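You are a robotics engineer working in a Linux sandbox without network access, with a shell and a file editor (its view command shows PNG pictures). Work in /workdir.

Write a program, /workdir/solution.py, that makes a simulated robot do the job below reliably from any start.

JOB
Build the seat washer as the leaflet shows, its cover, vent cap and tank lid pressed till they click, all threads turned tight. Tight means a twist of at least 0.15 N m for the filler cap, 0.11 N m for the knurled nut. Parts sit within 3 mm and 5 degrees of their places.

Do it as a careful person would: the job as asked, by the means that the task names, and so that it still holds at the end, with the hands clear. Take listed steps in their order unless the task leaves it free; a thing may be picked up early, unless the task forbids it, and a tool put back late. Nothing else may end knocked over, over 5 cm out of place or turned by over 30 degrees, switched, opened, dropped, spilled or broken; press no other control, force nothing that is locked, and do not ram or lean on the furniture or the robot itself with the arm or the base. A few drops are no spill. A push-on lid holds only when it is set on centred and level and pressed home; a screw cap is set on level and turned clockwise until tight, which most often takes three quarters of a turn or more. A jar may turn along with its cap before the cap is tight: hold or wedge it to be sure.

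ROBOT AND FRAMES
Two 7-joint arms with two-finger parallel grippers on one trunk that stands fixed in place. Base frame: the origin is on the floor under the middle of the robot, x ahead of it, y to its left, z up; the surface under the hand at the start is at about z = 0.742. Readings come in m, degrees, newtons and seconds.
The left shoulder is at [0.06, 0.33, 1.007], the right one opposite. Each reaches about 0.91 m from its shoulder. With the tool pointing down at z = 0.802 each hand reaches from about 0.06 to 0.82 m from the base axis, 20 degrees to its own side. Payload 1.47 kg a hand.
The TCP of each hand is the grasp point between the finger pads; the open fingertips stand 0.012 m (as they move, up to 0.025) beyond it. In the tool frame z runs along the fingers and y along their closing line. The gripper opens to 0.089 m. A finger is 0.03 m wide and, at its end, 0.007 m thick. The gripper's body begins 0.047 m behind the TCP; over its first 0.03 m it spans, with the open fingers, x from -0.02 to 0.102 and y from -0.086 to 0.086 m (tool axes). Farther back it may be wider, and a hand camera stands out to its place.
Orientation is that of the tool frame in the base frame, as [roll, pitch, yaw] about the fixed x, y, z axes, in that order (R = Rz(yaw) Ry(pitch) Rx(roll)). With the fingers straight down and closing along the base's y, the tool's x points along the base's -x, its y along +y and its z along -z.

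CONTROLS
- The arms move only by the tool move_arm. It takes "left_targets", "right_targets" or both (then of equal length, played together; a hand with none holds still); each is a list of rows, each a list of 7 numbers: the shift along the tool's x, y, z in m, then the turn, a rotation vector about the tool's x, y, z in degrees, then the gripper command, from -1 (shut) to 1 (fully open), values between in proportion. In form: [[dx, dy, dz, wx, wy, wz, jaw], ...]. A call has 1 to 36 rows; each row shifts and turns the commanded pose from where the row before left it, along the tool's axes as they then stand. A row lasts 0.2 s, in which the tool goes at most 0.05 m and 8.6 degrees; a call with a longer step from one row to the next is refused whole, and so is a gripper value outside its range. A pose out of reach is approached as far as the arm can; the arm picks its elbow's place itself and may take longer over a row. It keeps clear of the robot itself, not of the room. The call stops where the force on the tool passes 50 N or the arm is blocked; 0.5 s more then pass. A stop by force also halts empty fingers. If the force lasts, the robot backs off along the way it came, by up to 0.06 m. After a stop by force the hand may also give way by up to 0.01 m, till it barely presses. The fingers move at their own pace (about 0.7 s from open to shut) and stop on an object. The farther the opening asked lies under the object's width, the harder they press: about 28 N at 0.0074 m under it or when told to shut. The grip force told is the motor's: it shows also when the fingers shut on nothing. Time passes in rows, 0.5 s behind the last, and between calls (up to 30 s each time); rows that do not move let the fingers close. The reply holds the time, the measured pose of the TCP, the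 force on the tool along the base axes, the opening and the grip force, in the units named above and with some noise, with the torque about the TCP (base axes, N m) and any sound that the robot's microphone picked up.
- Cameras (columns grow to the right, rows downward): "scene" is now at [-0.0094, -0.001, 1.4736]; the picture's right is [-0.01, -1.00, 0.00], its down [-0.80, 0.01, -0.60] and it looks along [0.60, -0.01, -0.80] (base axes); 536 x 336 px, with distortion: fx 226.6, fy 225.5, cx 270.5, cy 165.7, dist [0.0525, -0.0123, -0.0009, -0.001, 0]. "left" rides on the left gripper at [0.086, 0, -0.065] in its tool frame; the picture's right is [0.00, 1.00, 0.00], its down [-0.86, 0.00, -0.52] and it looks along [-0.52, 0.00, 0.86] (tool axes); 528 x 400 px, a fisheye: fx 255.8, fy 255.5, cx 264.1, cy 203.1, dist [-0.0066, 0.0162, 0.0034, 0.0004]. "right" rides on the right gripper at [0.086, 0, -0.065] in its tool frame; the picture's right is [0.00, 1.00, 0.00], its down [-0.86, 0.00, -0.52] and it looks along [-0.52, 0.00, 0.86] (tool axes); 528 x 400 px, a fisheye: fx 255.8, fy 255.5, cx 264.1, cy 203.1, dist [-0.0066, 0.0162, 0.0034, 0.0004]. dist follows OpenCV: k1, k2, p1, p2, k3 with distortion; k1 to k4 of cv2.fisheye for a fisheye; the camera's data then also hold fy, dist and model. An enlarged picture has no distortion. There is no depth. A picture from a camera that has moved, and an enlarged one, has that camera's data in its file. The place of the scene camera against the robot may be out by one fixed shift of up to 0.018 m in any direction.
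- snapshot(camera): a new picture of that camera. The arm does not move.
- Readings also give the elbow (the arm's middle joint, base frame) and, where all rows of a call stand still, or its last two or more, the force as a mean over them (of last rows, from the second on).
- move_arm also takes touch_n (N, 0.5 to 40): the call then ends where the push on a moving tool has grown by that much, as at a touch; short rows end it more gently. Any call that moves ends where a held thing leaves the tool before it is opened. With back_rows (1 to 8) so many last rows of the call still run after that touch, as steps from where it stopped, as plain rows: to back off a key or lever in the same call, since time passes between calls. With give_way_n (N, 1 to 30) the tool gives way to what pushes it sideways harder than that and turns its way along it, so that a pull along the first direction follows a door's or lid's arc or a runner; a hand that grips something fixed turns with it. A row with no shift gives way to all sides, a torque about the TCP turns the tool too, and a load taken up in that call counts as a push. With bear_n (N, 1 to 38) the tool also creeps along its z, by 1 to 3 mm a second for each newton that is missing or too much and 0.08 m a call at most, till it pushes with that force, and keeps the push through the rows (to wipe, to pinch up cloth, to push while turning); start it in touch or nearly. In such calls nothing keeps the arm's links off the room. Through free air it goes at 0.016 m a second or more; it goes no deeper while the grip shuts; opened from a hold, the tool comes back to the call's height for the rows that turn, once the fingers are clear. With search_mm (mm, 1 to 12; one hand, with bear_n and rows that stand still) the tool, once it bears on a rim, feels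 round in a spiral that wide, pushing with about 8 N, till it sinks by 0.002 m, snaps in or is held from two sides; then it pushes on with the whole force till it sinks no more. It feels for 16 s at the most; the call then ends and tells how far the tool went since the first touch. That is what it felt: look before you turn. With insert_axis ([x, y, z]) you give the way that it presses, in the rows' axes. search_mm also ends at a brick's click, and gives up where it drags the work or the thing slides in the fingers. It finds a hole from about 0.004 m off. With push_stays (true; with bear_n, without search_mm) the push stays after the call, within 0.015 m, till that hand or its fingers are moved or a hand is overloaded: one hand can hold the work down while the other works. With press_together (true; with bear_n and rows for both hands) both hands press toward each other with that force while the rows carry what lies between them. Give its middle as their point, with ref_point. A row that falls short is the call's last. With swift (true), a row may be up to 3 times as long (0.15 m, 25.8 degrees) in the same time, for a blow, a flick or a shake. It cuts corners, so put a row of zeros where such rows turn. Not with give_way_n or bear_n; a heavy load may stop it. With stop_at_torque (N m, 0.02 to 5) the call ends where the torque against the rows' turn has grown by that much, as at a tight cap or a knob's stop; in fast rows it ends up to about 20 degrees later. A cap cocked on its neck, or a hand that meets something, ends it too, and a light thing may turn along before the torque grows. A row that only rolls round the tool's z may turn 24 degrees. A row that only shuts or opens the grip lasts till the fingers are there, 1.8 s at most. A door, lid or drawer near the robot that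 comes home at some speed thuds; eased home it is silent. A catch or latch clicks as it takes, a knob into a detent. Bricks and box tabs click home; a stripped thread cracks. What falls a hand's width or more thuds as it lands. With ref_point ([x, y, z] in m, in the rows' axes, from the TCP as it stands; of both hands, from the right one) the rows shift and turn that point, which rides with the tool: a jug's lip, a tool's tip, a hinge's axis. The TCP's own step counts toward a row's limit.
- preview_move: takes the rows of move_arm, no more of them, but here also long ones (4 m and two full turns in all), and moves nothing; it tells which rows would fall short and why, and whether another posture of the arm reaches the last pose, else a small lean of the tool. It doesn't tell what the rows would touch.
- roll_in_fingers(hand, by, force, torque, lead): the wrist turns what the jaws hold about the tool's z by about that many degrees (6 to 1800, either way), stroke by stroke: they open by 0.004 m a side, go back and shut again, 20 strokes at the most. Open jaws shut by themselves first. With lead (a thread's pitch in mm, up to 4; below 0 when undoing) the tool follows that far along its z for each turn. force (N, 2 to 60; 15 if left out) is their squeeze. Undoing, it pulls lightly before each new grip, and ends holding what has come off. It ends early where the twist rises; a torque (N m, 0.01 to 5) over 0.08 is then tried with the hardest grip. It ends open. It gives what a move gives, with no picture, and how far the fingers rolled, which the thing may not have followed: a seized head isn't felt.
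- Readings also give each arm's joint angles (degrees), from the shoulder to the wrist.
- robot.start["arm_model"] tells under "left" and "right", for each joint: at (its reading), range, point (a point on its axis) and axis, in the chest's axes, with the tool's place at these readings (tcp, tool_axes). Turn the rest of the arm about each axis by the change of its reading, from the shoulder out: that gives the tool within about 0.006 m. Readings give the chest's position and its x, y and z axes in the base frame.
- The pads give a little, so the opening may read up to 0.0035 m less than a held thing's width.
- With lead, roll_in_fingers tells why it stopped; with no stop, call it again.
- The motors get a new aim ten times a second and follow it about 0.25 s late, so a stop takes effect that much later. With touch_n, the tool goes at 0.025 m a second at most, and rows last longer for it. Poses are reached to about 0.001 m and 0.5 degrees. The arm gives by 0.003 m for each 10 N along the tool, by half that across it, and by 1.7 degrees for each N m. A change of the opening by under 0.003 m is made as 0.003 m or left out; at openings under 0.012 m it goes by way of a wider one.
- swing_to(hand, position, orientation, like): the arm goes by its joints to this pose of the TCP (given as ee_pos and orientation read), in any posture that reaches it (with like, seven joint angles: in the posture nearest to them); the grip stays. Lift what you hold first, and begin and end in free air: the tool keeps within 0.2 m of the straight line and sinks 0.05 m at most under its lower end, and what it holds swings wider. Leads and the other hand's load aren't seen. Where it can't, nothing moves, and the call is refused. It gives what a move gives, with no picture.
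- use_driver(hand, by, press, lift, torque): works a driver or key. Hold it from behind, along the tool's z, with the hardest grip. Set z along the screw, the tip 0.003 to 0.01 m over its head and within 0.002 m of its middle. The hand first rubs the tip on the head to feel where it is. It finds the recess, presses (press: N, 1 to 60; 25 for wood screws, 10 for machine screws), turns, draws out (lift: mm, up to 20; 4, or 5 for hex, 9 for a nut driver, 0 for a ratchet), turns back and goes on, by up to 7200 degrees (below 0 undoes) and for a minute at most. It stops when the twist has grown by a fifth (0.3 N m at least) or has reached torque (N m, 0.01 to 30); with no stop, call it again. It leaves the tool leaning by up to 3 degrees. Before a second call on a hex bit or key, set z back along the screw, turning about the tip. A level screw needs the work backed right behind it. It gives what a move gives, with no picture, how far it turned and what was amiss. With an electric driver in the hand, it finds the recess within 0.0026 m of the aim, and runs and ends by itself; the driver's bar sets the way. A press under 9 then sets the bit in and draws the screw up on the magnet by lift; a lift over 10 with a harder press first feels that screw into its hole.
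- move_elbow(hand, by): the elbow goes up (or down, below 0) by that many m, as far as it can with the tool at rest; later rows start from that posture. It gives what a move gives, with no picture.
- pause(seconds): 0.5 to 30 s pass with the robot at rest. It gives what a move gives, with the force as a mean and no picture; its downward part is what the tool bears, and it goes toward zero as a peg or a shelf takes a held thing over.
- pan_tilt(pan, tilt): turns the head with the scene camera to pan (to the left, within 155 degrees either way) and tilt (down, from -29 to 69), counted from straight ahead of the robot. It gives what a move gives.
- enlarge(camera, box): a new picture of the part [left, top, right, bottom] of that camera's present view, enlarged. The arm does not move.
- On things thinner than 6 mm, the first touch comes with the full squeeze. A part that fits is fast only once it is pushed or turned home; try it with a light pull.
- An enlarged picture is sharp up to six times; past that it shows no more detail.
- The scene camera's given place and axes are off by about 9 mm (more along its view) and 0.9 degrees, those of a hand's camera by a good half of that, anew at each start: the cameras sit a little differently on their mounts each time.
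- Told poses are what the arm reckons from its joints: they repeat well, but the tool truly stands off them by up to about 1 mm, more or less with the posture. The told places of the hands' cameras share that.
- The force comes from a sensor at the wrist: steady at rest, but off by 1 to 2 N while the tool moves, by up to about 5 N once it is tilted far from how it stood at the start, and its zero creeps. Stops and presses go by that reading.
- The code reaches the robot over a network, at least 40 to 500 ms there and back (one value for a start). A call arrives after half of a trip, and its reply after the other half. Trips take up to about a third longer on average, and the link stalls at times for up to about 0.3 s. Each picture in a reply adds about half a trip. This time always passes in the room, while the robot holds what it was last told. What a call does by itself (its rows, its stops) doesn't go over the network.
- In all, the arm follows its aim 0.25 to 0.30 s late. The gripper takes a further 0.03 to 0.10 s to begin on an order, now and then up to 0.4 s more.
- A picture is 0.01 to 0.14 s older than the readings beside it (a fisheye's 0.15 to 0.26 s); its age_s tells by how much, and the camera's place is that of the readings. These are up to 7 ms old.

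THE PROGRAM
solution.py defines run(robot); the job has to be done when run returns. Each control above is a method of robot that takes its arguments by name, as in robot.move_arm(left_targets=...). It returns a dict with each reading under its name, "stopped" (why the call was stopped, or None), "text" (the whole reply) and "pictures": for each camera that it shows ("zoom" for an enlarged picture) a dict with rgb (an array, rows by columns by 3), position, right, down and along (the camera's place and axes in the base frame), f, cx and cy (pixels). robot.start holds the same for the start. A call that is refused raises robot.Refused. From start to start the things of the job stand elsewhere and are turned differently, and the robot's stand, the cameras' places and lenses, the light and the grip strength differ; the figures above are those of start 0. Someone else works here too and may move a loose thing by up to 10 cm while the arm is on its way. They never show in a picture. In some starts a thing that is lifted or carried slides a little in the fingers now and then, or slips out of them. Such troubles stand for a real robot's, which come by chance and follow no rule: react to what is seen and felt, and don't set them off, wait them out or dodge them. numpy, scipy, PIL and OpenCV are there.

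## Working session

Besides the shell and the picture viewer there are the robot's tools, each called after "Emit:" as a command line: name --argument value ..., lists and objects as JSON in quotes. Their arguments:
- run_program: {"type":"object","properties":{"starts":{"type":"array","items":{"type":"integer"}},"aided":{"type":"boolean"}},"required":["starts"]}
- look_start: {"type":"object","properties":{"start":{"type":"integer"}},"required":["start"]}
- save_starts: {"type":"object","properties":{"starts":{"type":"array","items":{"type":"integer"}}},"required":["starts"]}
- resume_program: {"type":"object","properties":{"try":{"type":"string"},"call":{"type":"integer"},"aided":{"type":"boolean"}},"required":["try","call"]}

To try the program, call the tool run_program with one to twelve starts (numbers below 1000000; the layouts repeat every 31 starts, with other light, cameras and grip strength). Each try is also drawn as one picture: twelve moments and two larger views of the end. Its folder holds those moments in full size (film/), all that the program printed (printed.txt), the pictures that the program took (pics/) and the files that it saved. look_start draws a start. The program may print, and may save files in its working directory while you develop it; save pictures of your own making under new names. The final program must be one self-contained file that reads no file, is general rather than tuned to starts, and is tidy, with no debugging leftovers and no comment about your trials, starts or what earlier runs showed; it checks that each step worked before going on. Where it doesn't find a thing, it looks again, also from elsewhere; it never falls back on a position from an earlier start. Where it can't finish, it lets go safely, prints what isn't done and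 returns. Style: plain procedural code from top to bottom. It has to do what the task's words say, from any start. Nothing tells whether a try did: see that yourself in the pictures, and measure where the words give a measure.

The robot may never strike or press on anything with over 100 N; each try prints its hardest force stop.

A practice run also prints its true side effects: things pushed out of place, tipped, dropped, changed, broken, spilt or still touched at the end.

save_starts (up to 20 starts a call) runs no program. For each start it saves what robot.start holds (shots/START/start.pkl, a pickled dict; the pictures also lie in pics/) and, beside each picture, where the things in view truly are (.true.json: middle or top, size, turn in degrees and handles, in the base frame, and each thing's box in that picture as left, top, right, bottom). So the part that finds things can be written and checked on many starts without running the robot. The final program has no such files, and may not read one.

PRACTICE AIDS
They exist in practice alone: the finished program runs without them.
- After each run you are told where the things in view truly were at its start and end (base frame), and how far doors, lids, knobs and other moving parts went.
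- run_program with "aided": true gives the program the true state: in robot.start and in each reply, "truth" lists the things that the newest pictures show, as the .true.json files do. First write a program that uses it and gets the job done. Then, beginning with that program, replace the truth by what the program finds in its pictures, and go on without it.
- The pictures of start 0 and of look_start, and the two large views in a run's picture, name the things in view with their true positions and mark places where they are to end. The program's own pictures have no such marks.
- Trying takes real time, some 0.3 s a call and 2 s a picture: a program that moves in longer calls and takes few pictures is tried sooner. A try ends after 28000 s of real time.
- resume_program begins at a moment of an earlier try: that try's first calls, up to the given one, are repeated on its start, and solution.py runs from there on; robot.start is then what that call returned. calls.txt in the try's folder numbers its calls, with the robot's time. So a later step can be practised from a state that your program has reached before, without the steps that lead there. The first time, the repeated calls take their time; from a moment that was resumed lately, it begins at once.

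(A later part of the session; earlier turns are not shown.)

```bash
cd /workdir && cat src/e_looking.py src/e_survey.py
```

```text
# ---------------------------------------------------------------- looking

FOUND, PLAINLY, CLEARLY = 0.4, 0.53, 0.75   # shares of a model's edges that a close look shows
SOFT = ("seal", "foam", "boot")             # the kinds that give in the fingers


def enlarged(hand, box, rows=None):
    zoom = call("enlarge", camera=hand, box=[int(side) for side in box])["pictures"]["zoom"]
    return develop({"rgb": zoom["rgb"][:rows], "f": zoom["f"], "centre": np.array([zoom["cx"], zoom["cy"]]),
                    "camera": tool(hand) @ now["mount"][hand], "tool": tool(hand), "gap": opening(hand)})


def wide(hand):
    """A wide picture of what lies beyond the fingers."""
    return enlarged(hand, (114, 0, 414, 300), 436)


def look(hand, point, size):
    """A picture round a point, size pixels of the fisheye wide."""
    local = carry(inverse(tool(hand) @ now["mount"][hand]), point)
    middle = (264, 203) + 256 * unit(local[:2]) * np.arctan2(np.hypot(*local[:2]), local[2])
    corner_at = np.clip(middle - size / 2, 0, (528 - size, 400 - size))
    return enlarged(hand, [*corner_at, *corner_at + size])


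def calibrate(hand):
    """Finds where the camera truly sits on the hand, from the outline of the fingers at two openings."""
    now["mount"][hand] = CAMERA_MOUNT
    for x in (450, 550, 650):
        views = []
        for gap, box in ((20, (199, 180, 329, 310)), (FULLY_OPEN, (124, 190, 404, 400))):
            grip(hand, gap)
            views.append((dict(enlarged(hand, box), camera=CAMERA_MOUNT), hand_shape(opening(hand))))
        share, mount = mount_from(views)
        if share > CLEARLY:
            now["mount"][hand] = mount
            return
        swing(hand, shift(x, 250 * SIDE[hand], FLOOR + HIGH) @ pointing(0, 0))
    raise Trouble(f"the {hand} camera doesn't show the fingers")


def mount_from(views):
    """The share of the fingers' edges that the views show, and the camera's pose on the hand that fits them best."""
    best = (0, np.eye(4))
    for depth in np.arange(-12, 13, 2.0):
        right, down, _ = CAMERA_MOUNT[:3, :3].T
        pose = shift(*unit(Z * fingertip(20) - CAMERA_MOUNT[:3, 3]) * depth)
        _, pose = sweep([views[0][0]], views[0][1], [pose], grid(0.8, (right, 13), (down, 13)), 0.8, None)
        pose, share, _ = refine(views, pose, (8, 8, 8, 0.8, 0.8, 0.8), None, expected=np.eye(4),
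                                windows=(1.5, 1.5, 1.0, 0.6, 0.4, 0.3))
        if share > best[0]:
            best = (share, pose)
    return best[0], FINGER_OFFSET @ inverse(best[1]) @ CAMERA_MOUNT


def body(name):
    return SHAPES[things[name]["kind"]], things[name]["pose"]


def bodies(*without):
    return [body(name) for name in things if name not in without]


def middle_of(name):
    model, pose = body(name)
    return carry(pose, Z * model["height"] / 2)


def relocate(name, pose):
    """Puts a thing at a new pose in the robot's mind; what is fitted to the base goes with it."""
    change = pose @ inverse(things[name]["pose"])
    things[name]["pose"] = pose
    if name == "base":
        for thing in things.values():
            if thing["fitted"]:
                thing["pose"] = change @ thing["pose"]


def sight(picture, name, reach, slack, least=0, step=0.7):
    """Looks for a thing within reach of where it is thought to be. Returns the share of its edges that were found."""
    model, pose = body(name)
    others = bodies(name)
    _, found = sweep([picture], model, [pose], grid(step, (X, reach), (Y, reach)), step, others)
    expected = shift(*(found - pose)[:3, 3] * (reach > 2)) @ pose
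    found, share, count = refine([(picture, model)], found, slack, others, expected=expected)
    if count < 20 or share < max(least, FOUND):
        return 0
    relocate(name, found)
    return share


def sight_askew(picture, name, poses, rise, least):
    """Looks for a part that leans, or stands up to rise higher than in one of the poses."""
    model, others = SHAPES[things[name]["kind"]], bodies(name)
    poses = [turn(turn(Z * heading)[:3, 0] * lean, carry(pose, Z * model["height"] / 2)) @ pose for pose in poses
             for lean in (0, 8, 16, 24) for heading in range(0, 360, 45 if lean else 360)]
    _, pose = sweep([picture], model, poses, grid(1.3, (X, 7), (Y, 7), (Z, rise / 2 + 2)) + Z * rise / 2, 1.3, others)
    pose, share, count = refine([(picture, model)], pose, (3, 3, 3, 6, 6, 3), others, windows=(2, 1.5, 1, 0.6, 0.4))
    if count < 20 or share < max(least, FOUND):
        return 0
    things[name]["pose"] = pose
    return share


def sight_held(picture, name, in_hand):
    """Finds how a part sits in the fingers; it may have slid along them or turned between them."""
    kind, others, hand_pose = things[name]["kind"], bodies(name), picture["tool"]
    squash = np.diag([1, min(picture["gap"] / PINCHES[kind][0].width, 1) if kind in SOFT else 1, 1, 1])
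    views, axes, expected = [(picture, SHAPES[kind])], hand_pose[:3, :3], hand_pose @ squash @ in_hand
    pose, share, _ = refine(views, expected, (0.6, 0.3, 0.5, 0.5, 1, 1), others, axes, expected)
    pad = carry(hand_pose, Z * (fingertip(picture["gap"]) - 8))
    poses = [turn(axes[:, 1] * pitch, pad) @ expected for pitch in range(-24, 25, 4)]
    _, slid = sweep([picture], SHAPES[kind], poses, grid(1, (axes[:, 0], 12), (axes[:, 2], 14)), 1, others)
    slid, slid_share, _ = refine(views, slid, (3, 0.3, 3, 0.5, 4, 1), others, axes)
    if slid_share > share + 0.08:
        pose, share = slid, slid_share
    things[name]["pose"] = hand_pose @ inverse(squash) @ inverse(hand_pose) @ pose
    things[name]["pose"][:3, :3] = Rotation.from_matrix(things[name]["pose"][:3, :3]).as_matrix()
    return share
# ---------------------------------------------------------------- finding the parts on the table
# How each kind looks from above, the easiest to find first: a ring (radius, height) on which it shows one colour,
# that colour (logarithms of red to green, blue to green and brightness, against the mat), and how much it glints.

LOOKS = {
    "base": (55, 24, (-0.57, 0.18, -0.57), 0.3),
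    "clean": (22, 95, (-0.5, 0.44, -0.5), 0.4),
    "cover": (20, 50, (-0.65, 0.18, -0.55), 0.4),
    "waste": (20, 90, (-0.05, 0.1, -0.6), 0.3),
    "lid": (20, 12, (-0.06, 0.17, -0.9), 0.25),
    "boot": (15, 36, (-0.06, 0.17, -1.8), 0.4),
    "cap": (14, 24, (-0.38, 0.66, -0.55), 0.3),
    "foam": (14, 18, (0.04, -0.6, -0.05), 0.25),
    "float": (10, 18, (0.48, -0.5, -0.28), 0.25),
    "seal": (9.5, 8.5, (0.68, -0.09, -0.57), 0.3),
    "vent": (24.5, 22, (-0.04, 0.13, 0.28), 0.25),
    "impeller": (18, 12, (-0.04, 0.12, 0.26), 0.25),
    "motor": (12, 54, (-0.05, 0.14, 0.05), 0.5),
    "strainer": (9, 23, (-0.05, 0.14, -0.15), 0.35),
    "stand": (13.5, 30, (0.15, -0.2, -0.2), 0.35),
    "nut": (7, 13, (0.15, -0.7, -0.3), 0.7),
    "nozzle": (5, 40, (-0.06, 0.17, -1.1), 0.45),
}
TABLE = grid(5, (X, 270), (Y, 500)) + (595, 0, FLOOR)   # the places that the hands can reach
VIEWPOINTS = ([(520, 220), (720, 220), (720, -40), (720, -300), (520, -300), (520, -40)],
              [(620, -400), (620, -170), (620, 80), (620, 340)])
ROUND_ABOUT = [(20, 0), (-80, 90), (110, -90)]          # viewpoints round one place
POSSIBLE, LIKELY, SURE = 0.26, 0.34, 0.42               # merits of a match in wide pictures


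def colours(picture):
    """The picture's colours measured against the mat, which is the warmest of the pale surfaces."""
    if "colours" not in picture:
        tone = np.log(cv2.GaussianBlur(picture["rgb"].astype(np.float32), (0, 0), 1.0) + 8)
        spots = tone[::5, ::5].reshape(-1, 3)
        pale = spots[(np.ptp(spots, axis=1) < 0.5) & (spots[:, 1] > np.percentile(spots[:, 1], 90) - 0.5)]
        warmth = pale[:, 1] - pale[:, 2]
        tone -= np.median(pale[warmth >= np.percentile(warmth, 70)], 0)
        picture["colours"] = np.dstack([tone[..., 0] - tone[..., 1], tone[..., 2] - tone[..., 1], tone.mean(2)])
    return picture["colours"]


def beyond_area(points):
    low, high = now["area"]
    return np.linalg.norm(np.maximum(np.maximum(low - points[..., :2], points[..., :2] - high), 0), axis=-1)


def likeness(pictures, kind, points, radius):
    """For each point, how far a ring round it shows a patch of the colour of that kind of part."""
    colour, glint = LOOKS[kind][2:]
    leeway = np.array([0.06 + 0.25 * abs(colour[0]), 0.06 + 0.25 * abs(colour[1]), glint])
    spots = points[:, None] + np.vstack([ring(radius, 0, 8), ring(SHAPES[kind]["radius"] + 12, 0, 8)])[:, :3]
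    total, count = 0, 0.5
    for picture in pictures:
        match = np.exp(-np.square((colours(picture) - colour) / leeway).sum(2) / 2).astype(np.float32)
        at = pixels(picture, spots)
        seen, found = in_frame(picture, at[:, :8]).all(1), sample(match, at)
        total, count = total + seen * (found[:, :8].mean(1) - 0.5 * found[:, 8:].mean(1)), count + seen
    return np.maximum(total / count, 0) * np.exp(-(beyond_area(points) / 110) ** 2)


def strongest(patch, points, size):
    """The strength and the middle of the strongest patch of colour, which is then wiped out."""
    strength, middle = patch.max(), points[patch.argmax()]
    for _ in range(3):
        near = np.linalg.norm((points - middle)[:, :2], axis=1) < size + 4
        middle = np.average(points[near], 0, patch[near] ** 2 + 1e-9)
    patch[near | (patch == strength)] = 0
    return strength, middle


def on_its_side(model):
    return shift(z=model["radius"]) @ turn(Y * 90) @ shift(z=-model["height"] / 2)


def postures(kind, spacing):
    """The ways in which a part can rest on a place, turned in steps of about that many mm at its rim."""
    model = SHAPES[kind]
    yaws = np.linspace(0, 360, 2 * int(np.pi * model["radius"] / spacing), endpoint=False)
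    if kind == "base":
        return [turn(Z * yaw) for yaw in yaws]
    if kind == "cover":
        return [np.eye(4)] + [turn(Z * yaw) @ on_its_side(model) for yaw in yaws]
    if kind in OBLONG:
        return [turn(Z * yaw) for yaw in yaws[yaws < 180]]
    return [np.eye(4)]


def search(pictures, kind, places, others):
    """The likeliest pose of a part at one of the places, beside the things already known, and its merit."""
    model, (radius, height, _, _) = SHAPES[kind], LOOKS[kind]
    patch = likeness(pictures, kind, places + Z * height, radius)
    for other_model, pose in others:
        if not (kind == "nozzle" and other_model is SHAPES["stand"]):
            live = np.flatnonzero(patch > 0.02)
            gaps = distance(other_model["solids"], carry(inverse(pose), places[live] + Z * 6))
            patch[live[gaps < radius]] = 0
    size = model["height"] / 2 if kind == "cover" else model["radius"]
    step, reach = max(2, size / 30), min(5 + size / 4, 25)
    shifts, rests = grid(step, (X, reach), (Y, reach)), postures(kind, 2.5 * step)
    best, least = (0, None), max(0.04, patch.max() / 5)
    for batch in range(8):
        guesses = []
        while patch.max() > least and len(guesses) < min(60 / len(rests), 3 + 4 * batch):
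            strength, place = strongest(patch, places, size)
            poses = [shift(*place) @ rest for rest in rests]
            guesses.append((sweep(pictures, model, poses, shifts, step, None)[0] * strength ** 0.3, strength, poses))
        for _, strength, poses in sorted(guesses, key=lambda guess: -guess[0])[:2]:
            _, rough = sweep(pictures, model, poses, shifts, step)
            fine, share, count = refine([(picture, model) for picture in pictures], rough, (5, 5, 2, 0.3, 0.3, 8), others,
                                        windows=(2 * step, 1.5 * step, 2, 1.5))
            was, middle = carry(rough, Z * model["height"] / 2), carry(fine, Z * model["height"] / 2)
            pose = shift(*(middle - was)[:2]) @ turn(Z * turn_of(fine @ inverse(rough))[2], was) @ rough
            best = max(best, (share * strength ** 0.3 * min(1, count / 60), pose), key=lambda found: found[0])
        if best[0] > SURE + 0.06 * max(2 - batch, 0):
            break
    return best


def kind_of(name):
    return name.split()[-1]


def redness(pictures, point):
    return sum(sample(colours(picture), pixels(picture, point[None]))[0, 0] for picture in pictures)


def turn_end_for_end(pictures, slack, windows):
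    """Tells by its lip which way round the cover lies. Returns whether that is not as it was thought."""
    model, pose = body("cover")
    merits = []
    for way_round in [pose] + [pose @ shift(z=length) @ turn(X * 180) for length in (90, 97, 104)]:
        way_round, share, count = refine([(picture, model) for picture in pictures], way_round, slack, bodies("cover"), windows=windows)
        lip = carry(way_round, ring(21, 102)[:, :3])
        tints = np.concatenate([sample(colours(picture), pixels(picture, lip))[in_frame(picture, pixels(picture, lip)), 0]
                                for picture in pictures] + [[0]])
        merits.append((count * (share - 0.4) * np.mean(tints < LOOKS["cover"][2][0] / 2), way_round))
    if DEBUG: note('   ends', [round(merit[0], 1) for merit in merits])
    best = max(range(len(merits)), key=lambda k: merits[k][0])
    if best:
        things["cover"]["pose"] = merits[best][1]
    return best > 0


def find(name, pictures, places, least):
    """Searches the pictures for a loose thing and notes its pose if the match is good enough."""
    others = [body(known) for known in things if known != name and not things[known]["fitted"]]
    merit, pose = search(pictures, kind_of(name), places, others)
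    if merit <= least:
        return False
    if name == "base":   # its ends look alike: the red switch tells them apart, and later how it stood before
        pose = max(pose, pose @ turn(Z * 180), key=lambda way_round: way_round[:3, 0] @ things[name]["pose"][:3, 0]
                   if name in things else redness(pictures, carry(way_round, (*SWITCH, 28))))
    if name == "nozzle" and "stand" in things and np.linalg.norm((pose - things["stand"]["pose"])[:2, 3]) < 12:
        pose = shift(z=5) @ pose
    things.setdefault(name, {"kind": kind_of(name), "pose": pose, "fitted": False})
    relocate(name, pose)
    if name == "cover" and lying(pose):
        turn_end_for_end(pictures, (5, 5, 1, 0.3, 0.3, 4), (4, 3, 2, 1.5))
    return True


def places_round(name):
    return grid(5, (X, 140), (Y, 140)) + (*middle_of(name)[:2], FLOOR)


def hover(x, y):
    """Takes a camera high over a place on the table and returns the hand that it rides on."""
    hand = "left" if y > 90 else "right"
    pose = pointing(0, 14)
    pose[:3, 3] = (np.clip(x, 440, 740), y, FLOOR + 358) - pose[:3, :3] @ CAMERA_MOUNT[:3, 3]
    take_turn(hand)
    swing(hand, leaned(hand, pose))
    grip(hand, FULLY_OPEN)
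    return hand


def overview(x, y):
    return wide(hover(x, y))


def survey():
    """Finds everything on the table; for what is in doubt it looks again from other places."""
    names = [name for kind in LOOKS for name in (("first seal", "second seal") if kind == "seal" else (kind,))]
    now["area"], pictures = (TABLE[:, :2].min(0), TABLE[:, :2].max(0)), []
    for viewpoints, least in zip(VIEWPOINTS, (LIKELY, POSSIBLE)):
        if all(name in things or name == "stand" for name in names):
            break
        pictures += [overview(*viewpoint) for viewpoint in viewpoints]
        for name in names:
            if name not in things and find(name, pictures, TABLE, POSSIBLE if name == "stand" else least) and len(things) > 9:
                middles = np.array([middle_of(known)[:2] for known in things])
                now["area"] = (middles.min(0) - 30, middles.max(0) + 30)
    if "base" not in things:
        raise Trouble("the base is nowhere to be seen")


def any_way_up(kind):
    """The ways in which a part can be turned about its middle, about 15 degrees apart."""
    return [turn(Z * heading) @ turn(Y * lean) @ turn(Z * spin) @ shift(z=-SHAPES[kind]["height"] / 2)
            for lean in range(0, 181, 15)
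            for heading in np.linspace(0, 360, int(23.5 * np.sin(np.radians(lean))) + 1, endpoint=False)
            for spin in range(0, 180 if kind in OBLONG else 1, 15)]


def gap_to(others, points):
    """How far points are from the table and the things on it."""
    return np.min([points[:, 2] - FLOOR] + [distance(model["solids"], carry(inverse(pose), points)) for model, pose in others], 0)


def search_fallen(pictures, kind, middle, others):
    """The likeliest pose of a part that rests any way up near a point, and the share of its edges that were found."""
    model = SHAPES[kind]
    step = max(2.5, span(model) / 11)
    shifts, views = grid(step, (X, 4 * step), (Y, 4 * step), (Z, 15)), [(picture, model) for picture in pictures]
    guesses = [sweep(pictures, model, [shift(*middle) @ way_up], shifts, step, None) for way_up in any_way_up(kind)]
    best = (0, None)
    for _, pose in sorted(guesses, key=lambda guess: -guess[0])[:30]:
        pose, share, count = refine(views, pose, (4, 4, 4, 8, 8, 8), others, windows=(2 * step, 1.5 * step, step, 2, 1.5, 1, 0.7))
        if -4 < gap_to(others, carry(pose, model["edges"][:, :3])).min() < 8:
            best = max(best, (share * min(1, count / 100), pose), key=lambda found: found[0])
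    return best


def find_fallen(name, pictures, places):
    """Looks closely at the patches of a part's colour, for it may have toppled or landed on something."""
    kind, others, best = kind_of(name), bodies(name), (0, None)
    points, size = (places[::2, None] + Z * np.arange(5, 170, 10)[:, None]).reshape(-1, 3), span(SHAPES[kind])
    points = points[np.abs(gap_to(others, points) - size / 2 - 3) < size / 2]
    patch = likeness(pictures, kind, points, 0.6 * LOOKS[kind][0])
    for _ in range(3):
        strength, middle = strongest(patch, points, size)
        if strength > 0.05 and best[0] < CLEARLY - 0.05:
            closer = [look(hover(*middle[:2] + offset), middle, min(1.8 * size + 70, 220)) for offset in ROUND_ABOUT]
            best = max(best, search_fallen(closer, kind, middle, others), key=lambda found: found[0])
    if best[0] > PLAINLY:
        things[name] = {"kind": kind, "pose": best[1], "fitted": False}
    return best[0] > PLAINLY


def seek(name):
    """Looks for a thing that isn't where it was: first round that place, then all over the table."""
    pictures, can_fall = [], name != "base"
    if name in things:
        places = places_round(name)
        pictures = [overview(*middle_of(name)[:2] + offset) for offset in ROUND_ABOUT]
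        if find_fallen(name, pictures, places) if can_fall else find(name, pictures, places, SURE):
            return
    pictures += [overview(*viewpoint) for viewpoint in VIEWPOINTS[0]]
    if not (find(name, pictures, TABLE, SURE) or can_fall and find_fallen(name, pictures, TABLE)
            or find(name, pictures, TABLE, POSSIBLE)):
        raise Trouble("it is nowhere to be seen")


def keep_track(picture):
    """Notes the new places of loose things that have been moved. Returns whether there are any."""
    moved = False
    for name in [name for name in things if not things[name]["fitted"]]:
        model, pose = body(name)
        if in_frame(picture, pixels(picture, middle_of(name))) and len(outline(picture, model, pose, bodies(name))) > 40:
            _, pose = sweep([picture], model, [pose], grid(2, (X, 6), (Y, 6)), 2)
            share = refine([(picture, model)], pose, (3, 3, 2, 0.3, 0.3, 3), bodies(name), windows=(4, 2, 1.5))[1]
            before = middle_of(name)
            if share < 0.5 and find(name, [picture], places_round(name), max(share + 0.1, SURE)):
                moved |= np.linalg.norm(middle_of(name) - before) > 8
    return moved
```

```bash
cd /workdir && cat src/f_planning.py src/g_handling.py
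```

```text
# ---------------------------------------------------------------- planning
# The ways to pinch each kind of part, the best first: its width there, the heights over its foot between which the
# pads touch it, the bearing of the line that the fingers close along (None: any), and how far they squeeze.

Pinch = namedtuple("Pinch", "width low high closing squeeze")
PINCHES = {
    "seal": [Pinch(25.8, 1.2, 8.5, None, 2.8)],
    "boot": [Pinch(42.6, 26, 36, None, 11)],
    "motor": [Pinch(35.6, 35, 54, None, 8)],
    "impeller": [Pinch(46.8, 1.5, 12, None, 8)],
    "nut": [Pinch(21.6, 5, 13, None, 14)],
    "cover": [Pinch(58, 74, 97, None, 8)],
    "foam": [Pinch(43.6, 9, 18, None, 10)],
    "vent": [Pinch(58.4, 4, 21, None, 8)],
    "clean": [Pinch(58.6, 68, 95, 0, 8), Pinch(32, 98, 114, None, 8)],
    "strainer": [Pinch(30.8, 16, 23, None, 6)],
    "cap": [Pinch(41.6, 5, 23, None, 8)],
    "waste": [Pinch(59, 70, 96, 0, 8), Pinch(9, 71, 87, None, 9)],
    "float": [Pinch(29.8, 5, 18, None, 6)],
    "lid": [Pinch(16.3, 14, 27.5, 0, 8), Pinch(52.4, 14, 27.5, 90, 8)],
    "nozzle": [Pinch(54.2, 62, 80, 0, 8), Pinch(16.3, 62, 80, 90, 8)],
}
LEEWAY = 14           # how much wider than a part the fingers are opened round it
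EASY, HARD = 36, 60   # the costs of a plan that needs no second thought, and of one that is a last resort

# A plan takes a part from its start to a goal with one hand; hold is the tool's pose in the part's frame.
Plan = namedtuple("Plan", "cost name hand pinch hold start goal", defaults=[None] * 6)


def hold(pinch, spin, tilt):
    """The tool's pose on a standing part. A tilted pad is set off so that its low corner does the holding."""
    aside = np.clip(0.4 * tilt, -12, 12) * (pinch.high - pinch.low < 15)
    tip = pinch.low + (15 - abs(aside)) * np.sin(np.radians(abs(tilt)))
    middle = (tip + pinch.high) / 2
    depth = (middle - tip) / np.cos(np.radians(tilt))
    return shift(z=middle) @ pointing(spin, tilt) @ shift(aside, 0, depth - fingertip(pinch.width))


def side_hold(pinch, spin, tilt, lean, headroom):
    """The tool's pose on a toppled part, which leans that far and has that much room under the pads."""
    deep = pinch.high - pinch.low > 20
    past, slant = 14 if deep else 5, np.radians(abs(lean - abs(tilt)))
    lift = max(past * np.cos(slant) + 15.5 * np.sin(slant) + 1.5 - headroom, 0)
    up = turn(-Y * np.sign(tilt) * lean)[:3, 2]
    return (turn(Z * spin) @ shift(*up * lift) @ shift(z=pinch.high - (17 if deep else 5)) @ pointing(0, tilt)
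            @ shift(z=past - fingertip(pinch.width)))


def squared(pose, kind):
    """The pose of a part that leans, set upright about its middle; the fingers needn't lean with it."""
    half = SHAPES[kind]["height"] / 2
    return pose if lying(pose) else levelled(pose @ shift(z=half)) @ shift(z=-half)


def room(poses, gap, others):
    """For each pose of the tool, how near the hand comes to the other things."""
    balls = hand_balls(gap)
    points = np.einsum("nij,bj->nbi", poses[:, :3, :3], balls[:, :3]) + poses[:, None, :3, 3]
    nearest = np.full(points.shape[:2], 40.0)
    for model, pose in others:
        local = carry(inverse(pose), points)
        near = ((np.hypot(local[..., 0], local[..., 1]) < model["radius"] + balls[:, 3] + 40)
                & (local[..., 2] < model["height"] + balls[:, 3] + 40))
        gaps = distance(model["solids"], local[near]) - np.broadcast_to(balls[:, 3], near.shape)[near]
        nearest[near] = np.minimum(nearest[near], gaps)
    over_table = np.where(balls[:, 3] > 5, points[..., 2] - balls[:, 3] - FLOOR, 40)
    return np.minimum(nearest, over_table).min(1)


def trespass(poses):
    """How far the hand stands out over the area of the parts, where it isn't known what stands."""
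    balls = hand_balls(60)
    points = np.einsum("nij,bj->nbi", poses[:, :3, :3], balls[:, :3]) + poses[:, None, :3, 3]
    low, high = now["area"]
    beyond = np.maximum(np.maximum(low[1] - points[..., 1], points[..., 1] - high[1]), points[..., 0] - high[0])
    return np.maximum(beyond + balls[:, 3] - 0.5 * np.maximum(points[..., 2] - FLOOR - 150, 0), 0).max(1)


def view_blocked(poses, point, others):
    """For each pose of the tool, whether something stands between its camera and a point."""
    eyes = (poses @ CAMERA_MOUNT)[:, None, :3, 3]
    points = point + (eyes - point) * np.linspace(0.3, 0.9, 7)[:, None]
    return np.min([distance(model["solids"], carry(inverse(pose), points)).min(1) for model, pose in others], 0) < 2


def costs(hand, poses, gap, others, point, rise, ease):
    """How bad each pose of the tool is for working at a point, coming from rise above it; a tilt of ease costs one."""
    reach = np.minimum(spare_reach(hand, poses), spare_reach(hand, raised(poses, rise)))
    roll, tilt = np.abs(wrist_roll(hand, poses)), np.degrees(np.arccos(np.clip(-poses[:, 2, 2], -1, 1)))
    live = (reach > 4) & (roll < 150) & (np.abs(poses[:, 2, 1]) < 0.2) & (tilt < 76)
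    cost = np.where(live, (tilt / ease) ** 2 + (tilt > 2) + (roll / 90) ** 3 + 60 / np.maximum(reach, 1), np.inf)
    if live.any():
        poses = poses[live]
        free = np.min([room(raised(poses, by), gap, others) for by in (0, rise / 2, rise)], 0)
        cost[live] += (np.where(free > 0.5, 60 / (np.maximum(free, 0) + 1), np.inf) + trespass(poses) / 5
                       + 6 * view_blocked(poses, point, others))
    return cost


def cheapest(plans):
    return min(plans, key=lambda plan: plan.cost, default=Plan(np.inf))


def plan_move(name, start, goal, rise, others):
    """Chooses the hand and its hold on a part, and which way round the part is to come to its goal."""
    kind, best = things[name]["kind"], Plan(np.inf)
    start = squared(start, kind)
    if lying(start):
        tilts, ease = (lean_of(start) + lean_of(goal)) / 2 + np.array([0, 15, -15, 30, -25]), 25
    else:
        tilts, ease = range(0, 41, 4), 8.5
    lowest = carry(start, SHAPES[kind]["edges"][:, :3])[:, 2].min()
    for rank, pinch in enumerate(PINCHES[kind]):
        spins = np.arange(0, 360, 15) if pinch.closing is None else np.array([pinch.closing - 90, pinch.closing + 90])
        matching = (spins[:, None] - spins) % (180 if kind in OBLONG else 1) == 0
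        for tilt in [sign * tilt for tilt in tilts for sign in (1, -1) if tilt or sign > 0]:
            if not lying(start) and 2 * (tilt / ease) ** 2 + 8 * rank > best.cost:
                break
            holds = np.array([side_hold(pinch, spin, tilt, lean_of(start), carry(start, Z * pinch.high)[2] - lowest)
                              if lying(start) else hold(pinch, spin, tilt) for spin in spins])
            fits = room(raised(holds, FLOOR + 500), pinch.width + LEEWAY, [(SHAPES[kind], shift(z=FLOOR + 500))]) > 1
            for hand in SIDE:
                taking = costs(hand, start @ holds, pinch.width + LEEWAY + 4, others, carry(start, Z * pinch.high), 40, ease)
                if taking.min() < best.cost:
                    leaving = costs(hand, goal @ holds, pinch.width + 8, others, carry(goal, Z * rise), rise + 8, ease)
                    both = np.where(matching & fits[:, None], taking[:, None] + leaving, np.inf) + 8 * rank
                    first, last = np.unravel_index(both.argmin(), both.shape)
                    best = cheapest([best, Plan(both.min(), name, hand, pinch, holds[first], start,
                                                goal @ holds[last] @ inverse(holds[first]))])
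    return best


def free_places(name, others):
    """A few places among the parts where there is room to set one down, those that both hands reach first."""
    radius, (low, high) = SHAPES[things[name]["kind"]]["radius"], now["area"]
    places = grid(15, (X, 300), (Y, 500)) + (*(low + high) / 2, FLOOR)
    places = places[((places[:, :2] > low + 20 + radius) & (places[:, :2] < high - 20 - radius)).all(1)]
    free = np.min([distance(model["solids"], carry(inverse(pose), places + Z * 15)) for model, pose in others], 0) - radius
    reach = np.array([np.linalg.norm((places - shoulder(hand))[:, :2], axis=1) for hand in SIDE])
    worth = np.minimum(free, 45) - np.maximum(reach.max(0) - 660, 0) / 8 - np.maximum(reach.min(0) - 660, 0)
    chosen = []
    for k in np.argsort(-worth):
        if free[k] > 12 and len(chosen) < 6 and all(np.linalg.norm(places[k] - place) > 50 for place in chosen):
            chosen.append(places[k])
    return chosen


def plan_relay(name, goal, rise, others, keep_off=()):
    """Plans to set a part down on a free place from which it is easier to take to its goal."""
    kind, start, best = things[name]["kind"], things[name]["pose"], Plan(np.inf)
    rests, upside_down = [turn(Z * yaw) for yaw in ((0, 45, 90, 135) if kind in OBLONG else (0,))], lean_of(start) > 130
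    if kind not in OBLONG and (upside_down or kind == "cover" and lying(start)):
        rests += [turn(Z * yaw) @ on_its_side(SHAPES[kind]) for yaw in (120, 180, 240, 60, -60)]
    for place in free_places(name, [*others, *keep_off]):
        for stop in [shift(*place) @ rest for rest in rests]:
            if best.cost > EASY - 6 and (not lying(stop) or clearance(name, stop, others) > 8):
                there = plan_move(name, start, stop, 20, others)
                if there.cost < best.cost:
                    onward = plan_move(name, stop, shift(*place) if upside_down else goal, rise, others)
                    best = cheapest([best, there._replace(cost=max(there.cost, onward.cost))])
    return best


def clearance(name, pose, others):
    points = carry(pose, SHAPES[things[name]["kind"]]["edges"][:, :3])
    return min(distance(model["solids"], carry(inverse(place), points)).min() for model, place in others)


def plan_part(step, others):
    """Plans to take a step's part to its place, or else to a better start. Returns whether it gets to its place too."""
    goal = place_of(step)
    direct = plan_move(step.name, things[step.name]["pose"], goal, step.entry, others)
    if direct.cost > EASY:
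        relay = plan_relay(step.name, goal, step.entry, others)
        if relay.cost < direct.cost - 10:
            return relay, False
    return direct, True


def plan_step(step):
    """The next move toward a step; where its part is hemmed in, that is to set a neighbour aside."""
    plan, final = plan_part(step, bodies(step.name))
    round_it = (shape([tube(90, 0, 100)], [ring(90, 0)]), shift(*middle_of(step.name)[:2], FLOOR))
    for later in STEPS[STEPS.index(step) + 1:]:
        if plan.cost > HARD and later.name in things and np.linalg.norm(middle_of(later.name) - middle_of(step.name)) < 190:
            without = plan_part(step, bodies(step.name, later.name))[0]
            if without.cost < plan.cost - 15:
                aside = plan_relay(later.name, place_of(later), later.entry, bodies(later.name), [round_it])
                if aside.cost < plan.cost - 15:
                    plan, final = aside._replace(cost=max(aside.cost, without.cost)), False
    if not np.isfinite(plan.cost):
        now["lost"] = step.name
        raise Trouble("no hand can get at it")
    return plan, final
# ---------------------------------------------------------------- handling parts

def place_of(step, like=None):
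    """Where a step's part belongs; of the poses that come to the same, the one turned most like another."""
    pose = things[step.parent]["pose"] @ shift(*step.place)
    if like is None:
        return pose
    spin = bearing((inverse(pose) @ like)[:3, 0])
    return pose @ turn(Z * (180 * np.round(spin / 180) if step.name in OBLONG else spin))


def sight_washer(picture, step):
    """Finds afresh what is built so far, and on it the part that carries a step's part. Returns whether it was seen."""
    base = levelled(things["base"]["pose"])
    relocate("base", raised(base, FLOOR - base[2, 3]))
    built = [done for done in STEPS[:STEPS.index(step)] if things[done.name]["fitted"]]
    for done in built:
        things[done.name]["pose"] = place_of(done, things[done.name]["pose"])
    names, base = ["base"] + [done.name for done in built], things["base"]["pose"]
    washer = joined([(body(name)[0], (inverse(base) @ things[name]["pose"])[:3, 3]) for name in names])
    views, others, slack = [(picture, washer)], bodies(*names), (2, 2, 1, 0.15, 0.15, 0.4)
    _, pose = sweep([picture], washer, [base], grid(0.7, (X, 2.8), (Y, 2.8)), 0.7, others)
    pose, share, count = refine(views, pose, slack, others, expected=base)
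    if share < CLEARLY:
        _, moved = sweep([picture], washer, [base @ turn(Z * yaw) for yaw in np.arange(-3, 3.1, 0.75)],
                         grid(1, (X, 10), (Y, 10)), 1, others)
        moved, moved_share, _ = refine(views, moved, slack, others)
        if moved_share > max(share + 0.15, CLEARLY - 0.05):
            pose, share = moved, moved_share
    if DEBUG: note('   washer', round(share, 2), count, dstr(base, pose), pstr(pose)); _mark2(picture, pose)
    if count < 30 or share < PLAINLY:
        return False
    relocate("base", pose)
    if step.parent != "base":
        sight(picture, step.parent, 1.4, (1, 1, 0.2, 0.5, 0.5, 1))
    return True


def sight_loose(picture, name):
    """Finds a loose part exactly. It may stand tilted, or lie the other way round."""
    before = things[name]["pose"]
    share = sight(picture, name, 8, (3, 3, 0.7, 0.2, 0.2, 3), PLAINLY)
    if share < CLEARLY:
        share = sight_askew(picture, name, [before], 4, max(share + 0.1, PLAINLY)) or share
    if not share:
        now["lost"] = name
        raise Trouble("it isn't where it was")
    if name == "cover" and lying(before) and turn_end_for_end([picture], (3, 3, 0.7, 0.2, 0.2, 3), (2, 1.5, 1, 0.6)):
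        raise Trouble("it lies the other way round")


def pick(plan):
    """Takes a part and returns its pose in the tool's frame."""
    name, hand = plan.name, plan.hand
    grasp = plan.start @ plan.hold
    take_turn(hand)
    swing(hand, at_height(hand, grasp, HIGH))
    grip(hand, plan.pinch.width + LEEWAY)
    if keep_track(wide(hand)):
        raise Trouble("something has been moved")
    top = carry(things[name]["pose"], body(name)[0]["edges"][:, :3])[:, 2].max()
    rise = top + 12 - carry(grasp, hand_balls(opening(hand))[:, :3])[:, 2].min()
    go(hand, at_height(hand, grasp, max(OVER_ALL, grasp[2, 3] + rise + 10 - FLOOR)))
    lower(hand, leaned(hand, raised(grasp, rise)))
    sight_loose(look(hand, middle_of(name), 280 if name in OBLONG or lying(plan.start) else 200), name)
    grasp = squared(things[name]["pose"], things[name]["kind"]) @ plan.hold
    lower(hand, raised(grasp, min(rise - 3, 40)), grasp)
    take_hold(hand, plan.pinch)
    now["held"] = plan._replace(start=things[name]["pose"])
    seen = inverse(tool(hand)) @ things[name]["pose"]
    in_hand = turn(Y * turn_of(seen @ plan.hold)[1]) @ inverse(plan.hold)
    middle = carry(plan.hold, Z * fingertip(plan.pinch.width))
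    in_hand[:3, 3] += (carry(seen, middle) - carry(in_hand, middle)) * (1, 0, 1)
    now["in hand"] = in_hand


def held_pose():
    return tool(now["held"].hand) @ now["in hand"]


def tool_for(pose):
    """The pose of the tool that has the held part in this pose."""
    return pose @ inverse(now["in hand"])


def convey(goal):
    """Carries the held part over whatever stands near its way, and lowers it to the goal."""
    name, hand = now["held"].name, now["held"].hand
    start, end = tool(hand), tool_for(goal)
    track = np.linspace(start[:2, 3], end[:2, 3], 12)
    tops = [carry(pose, model["edges"][:, :3])[:, 2].max() for model, pose in bodies(name)
            if np.linalg.norm(track - pose[:2, 3], axis=1).min() < model["radius"] + 130]
    hangs = max(pose[2, 3] - carry(pose @ now["in hand"], body(name)[0]["edges"][:, :3])[:, 2].min() for pose in (start, end))
    level = max(max(tops, default=FLOOR) + 20 + max(hangs, 30), start[2, 3] + 30, end[2, 3] + 20)
    go(hand, leaned(hand, raised(start, 30)), step=15, within=99)
    go(hand, leaned(hand, raised(start, level - start[2, 3])), leaned(hand, raised(end, level - end[2, 3])), within=99)
    go(hand, end, step=5, touch_n=5)


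def see_held(picture):
    """Notes how the held part sits in the fingers now."""
    name = now["held"].name
    share = sight_held(picture, name, now["in hand"])
    now["in hand"] = inverse(picture["tool"]) @ things[name]["pose"]
    return share


def within_room(pose, rise):
    """Whether the hand can bring the held part down into a pose, as it sits in the fingers."""
    held, poses = now["held"], np.array([tool_for(raised(pose, by)) for by in (0, rise)])
    return spare_reach(held.hand, poses).min() > -1 and room(poses, held.pinch.width, bodies(held.name)).min() > -1


def press(hand, axis, force, rows, **options):
    now["told"][hand] = None
    return call("move_arm", **{hand + "_targets": [row(hand)] * int(np.clip(rows, 6, 36))}, bear_n=force,
                insert_axis=(axis @ tool(hand)[:3, :3]).tolist(), **options)


def let_go(hand, pinch):
    now["held"] = None
    grip(hand, pinch.width + 8)
    go(hand, leaned(hand, raised(tool(hand), min(pinch.high - pinch.low + 15, 40))), step=12, within=99)


def set_down(pose):
    """Sets the held part down on the table."""
    held = now["held"]
    convey(raised(pose, 30))
    see_held(look(held.hand, carry(held_pose(), Z * held.pinch.high), 280))
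    go(held.hand, tool_for(raised(pose, 16 if lying(held.start) else 8)), step=15)
    move(held.hand, tool_for(raised(pose, -5)), step=2, touch_n=2.5)
    things[held.name]["pose"] = pose
    let_go(held.hand, held.pinch)


def height_over(seat, pose):
    return (inverse(seat) @ pose)[2, 3]


def ease_in(step, seat):
    """Lowers a soft part, which a push would turn in the fingers, into the mouth of its place. Returns whether it's in.

    Where it meets the rim, it is lifted and tried a little to one side.
    """
    hand = now["held"].hand
    for aside in ((0, 0), (1.3, 0), (-1.3, 0), (0, 1.5), (0, -1.5), (2.6, 0), (-2.6, 0)):
        mouth = shift(*tool(hand)[:3, :2] @ aside * (1, 1, 0)) @ seat
        go(hand, tool_for(mouth @ shift(z=step.entry + 2)))
        move(hand, tool_for(mouth @ shift(z=step.entry - 6)), step=1, rest=1, touch_n=2.5)
        if height_over(seat, held_pose()) < step.entry - 4.5:
            return mouth
    return None


def settle(step, feel):
    """Lines the held part up with its place and lowers it in, feeling round for the way in if need be."""
    hand = now["held"].hand
    picture = look(hand, carry(place_of(step), Z * (step.entry + 15)), 300)
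    things[step.name]["pose"] = held_pose()
    if not sight_washer(picture, step):
        now["lost"] = "base"
        raise Trouble("the base isn't where it was")
    if see_held(picture) < FOUND:
        raise Trouble("it doesn't sit in the fingers as it should")
    seat = place_of(step, held_pose())
    if not within_room(seat, step.entry):
        raise Trouble("it has slid too far in the fingers")
    go(hand, tool_for(seat @ shift(z=step.entry + 2)))
    now["heard"] = ""
    move(hand, tool_for(seat @ shift(z=step.rest - 3)), step=4, touch_n=3)
    for options in ({}, {"search_mm": feel}):
        press(hand, -seat[:3, 2], step.push, 6 + (height_over(seat, held_pose()) - step.rest) / 2.5, **options)
        if not holding(hand, now["held"].pinch):
            raise Trouble("it slipped out of the fingers")
        if height_over(seat, held_pose()) < step.rest + 4:
            things[step.name]["pose"] = seat @ shift(z=step.rest)
            return True
    go(hand, tool_for(seat @ shift(z=step.entry + 8)), step=10)
    return False


def check_seated(step, hand, highest):
    """Looks whether a part sits level in its place, no higher over it than that."""
    name = step.name
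    picture = look(hand, middle_of(name), 300)
    sight_washer(picture, step)
    seat = place_of(step, things[name]["pose"])
    things[name]["pose"] = seat @ shift(z=highest)
    share = sight(picture, name, 1.4, (0.7, 0.7, 2, 2, 2, 1))
    if share < 0.85:
        share = sight_askew(picture, name, [seat], min(step.entry, 30), share + 0.1) or share
    pose = things[name]["pose"]
    if DEBUG: note('   seated', name, round(share, 2), dstr(seat, pose))
    if not share:
        now["lost"] = name
        raise Trouble("it isn't in its place")
    if height_over(seat, pose) > highest + 3.5 or angle_between(pose[:3, 2], seat[:3, 2]) > 5:
        raise Trouble("it doesn't sit right")


def put_on(step):
    """Fetches a step's part and sets it in its place."""
    for _ in range(4):
        plan, final = plan_step(step)
        pick(plan)
        if final:
            break
        set_down(plan.goal)
    else:
        raise Trouble("no hand can get it there")
    convey(place_of(step, plan.goal) @ shift(z=step.entry + 8))
    if not any(settle(step, feel) for feel in (3, 4, 5)):
        raise Trouble("it doesn't go in")
    let_go(plan.hand, plan.pinch)
    check_seated(step, plan.hand, step.rest)
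    things[step.name]["fitted"] = True
```

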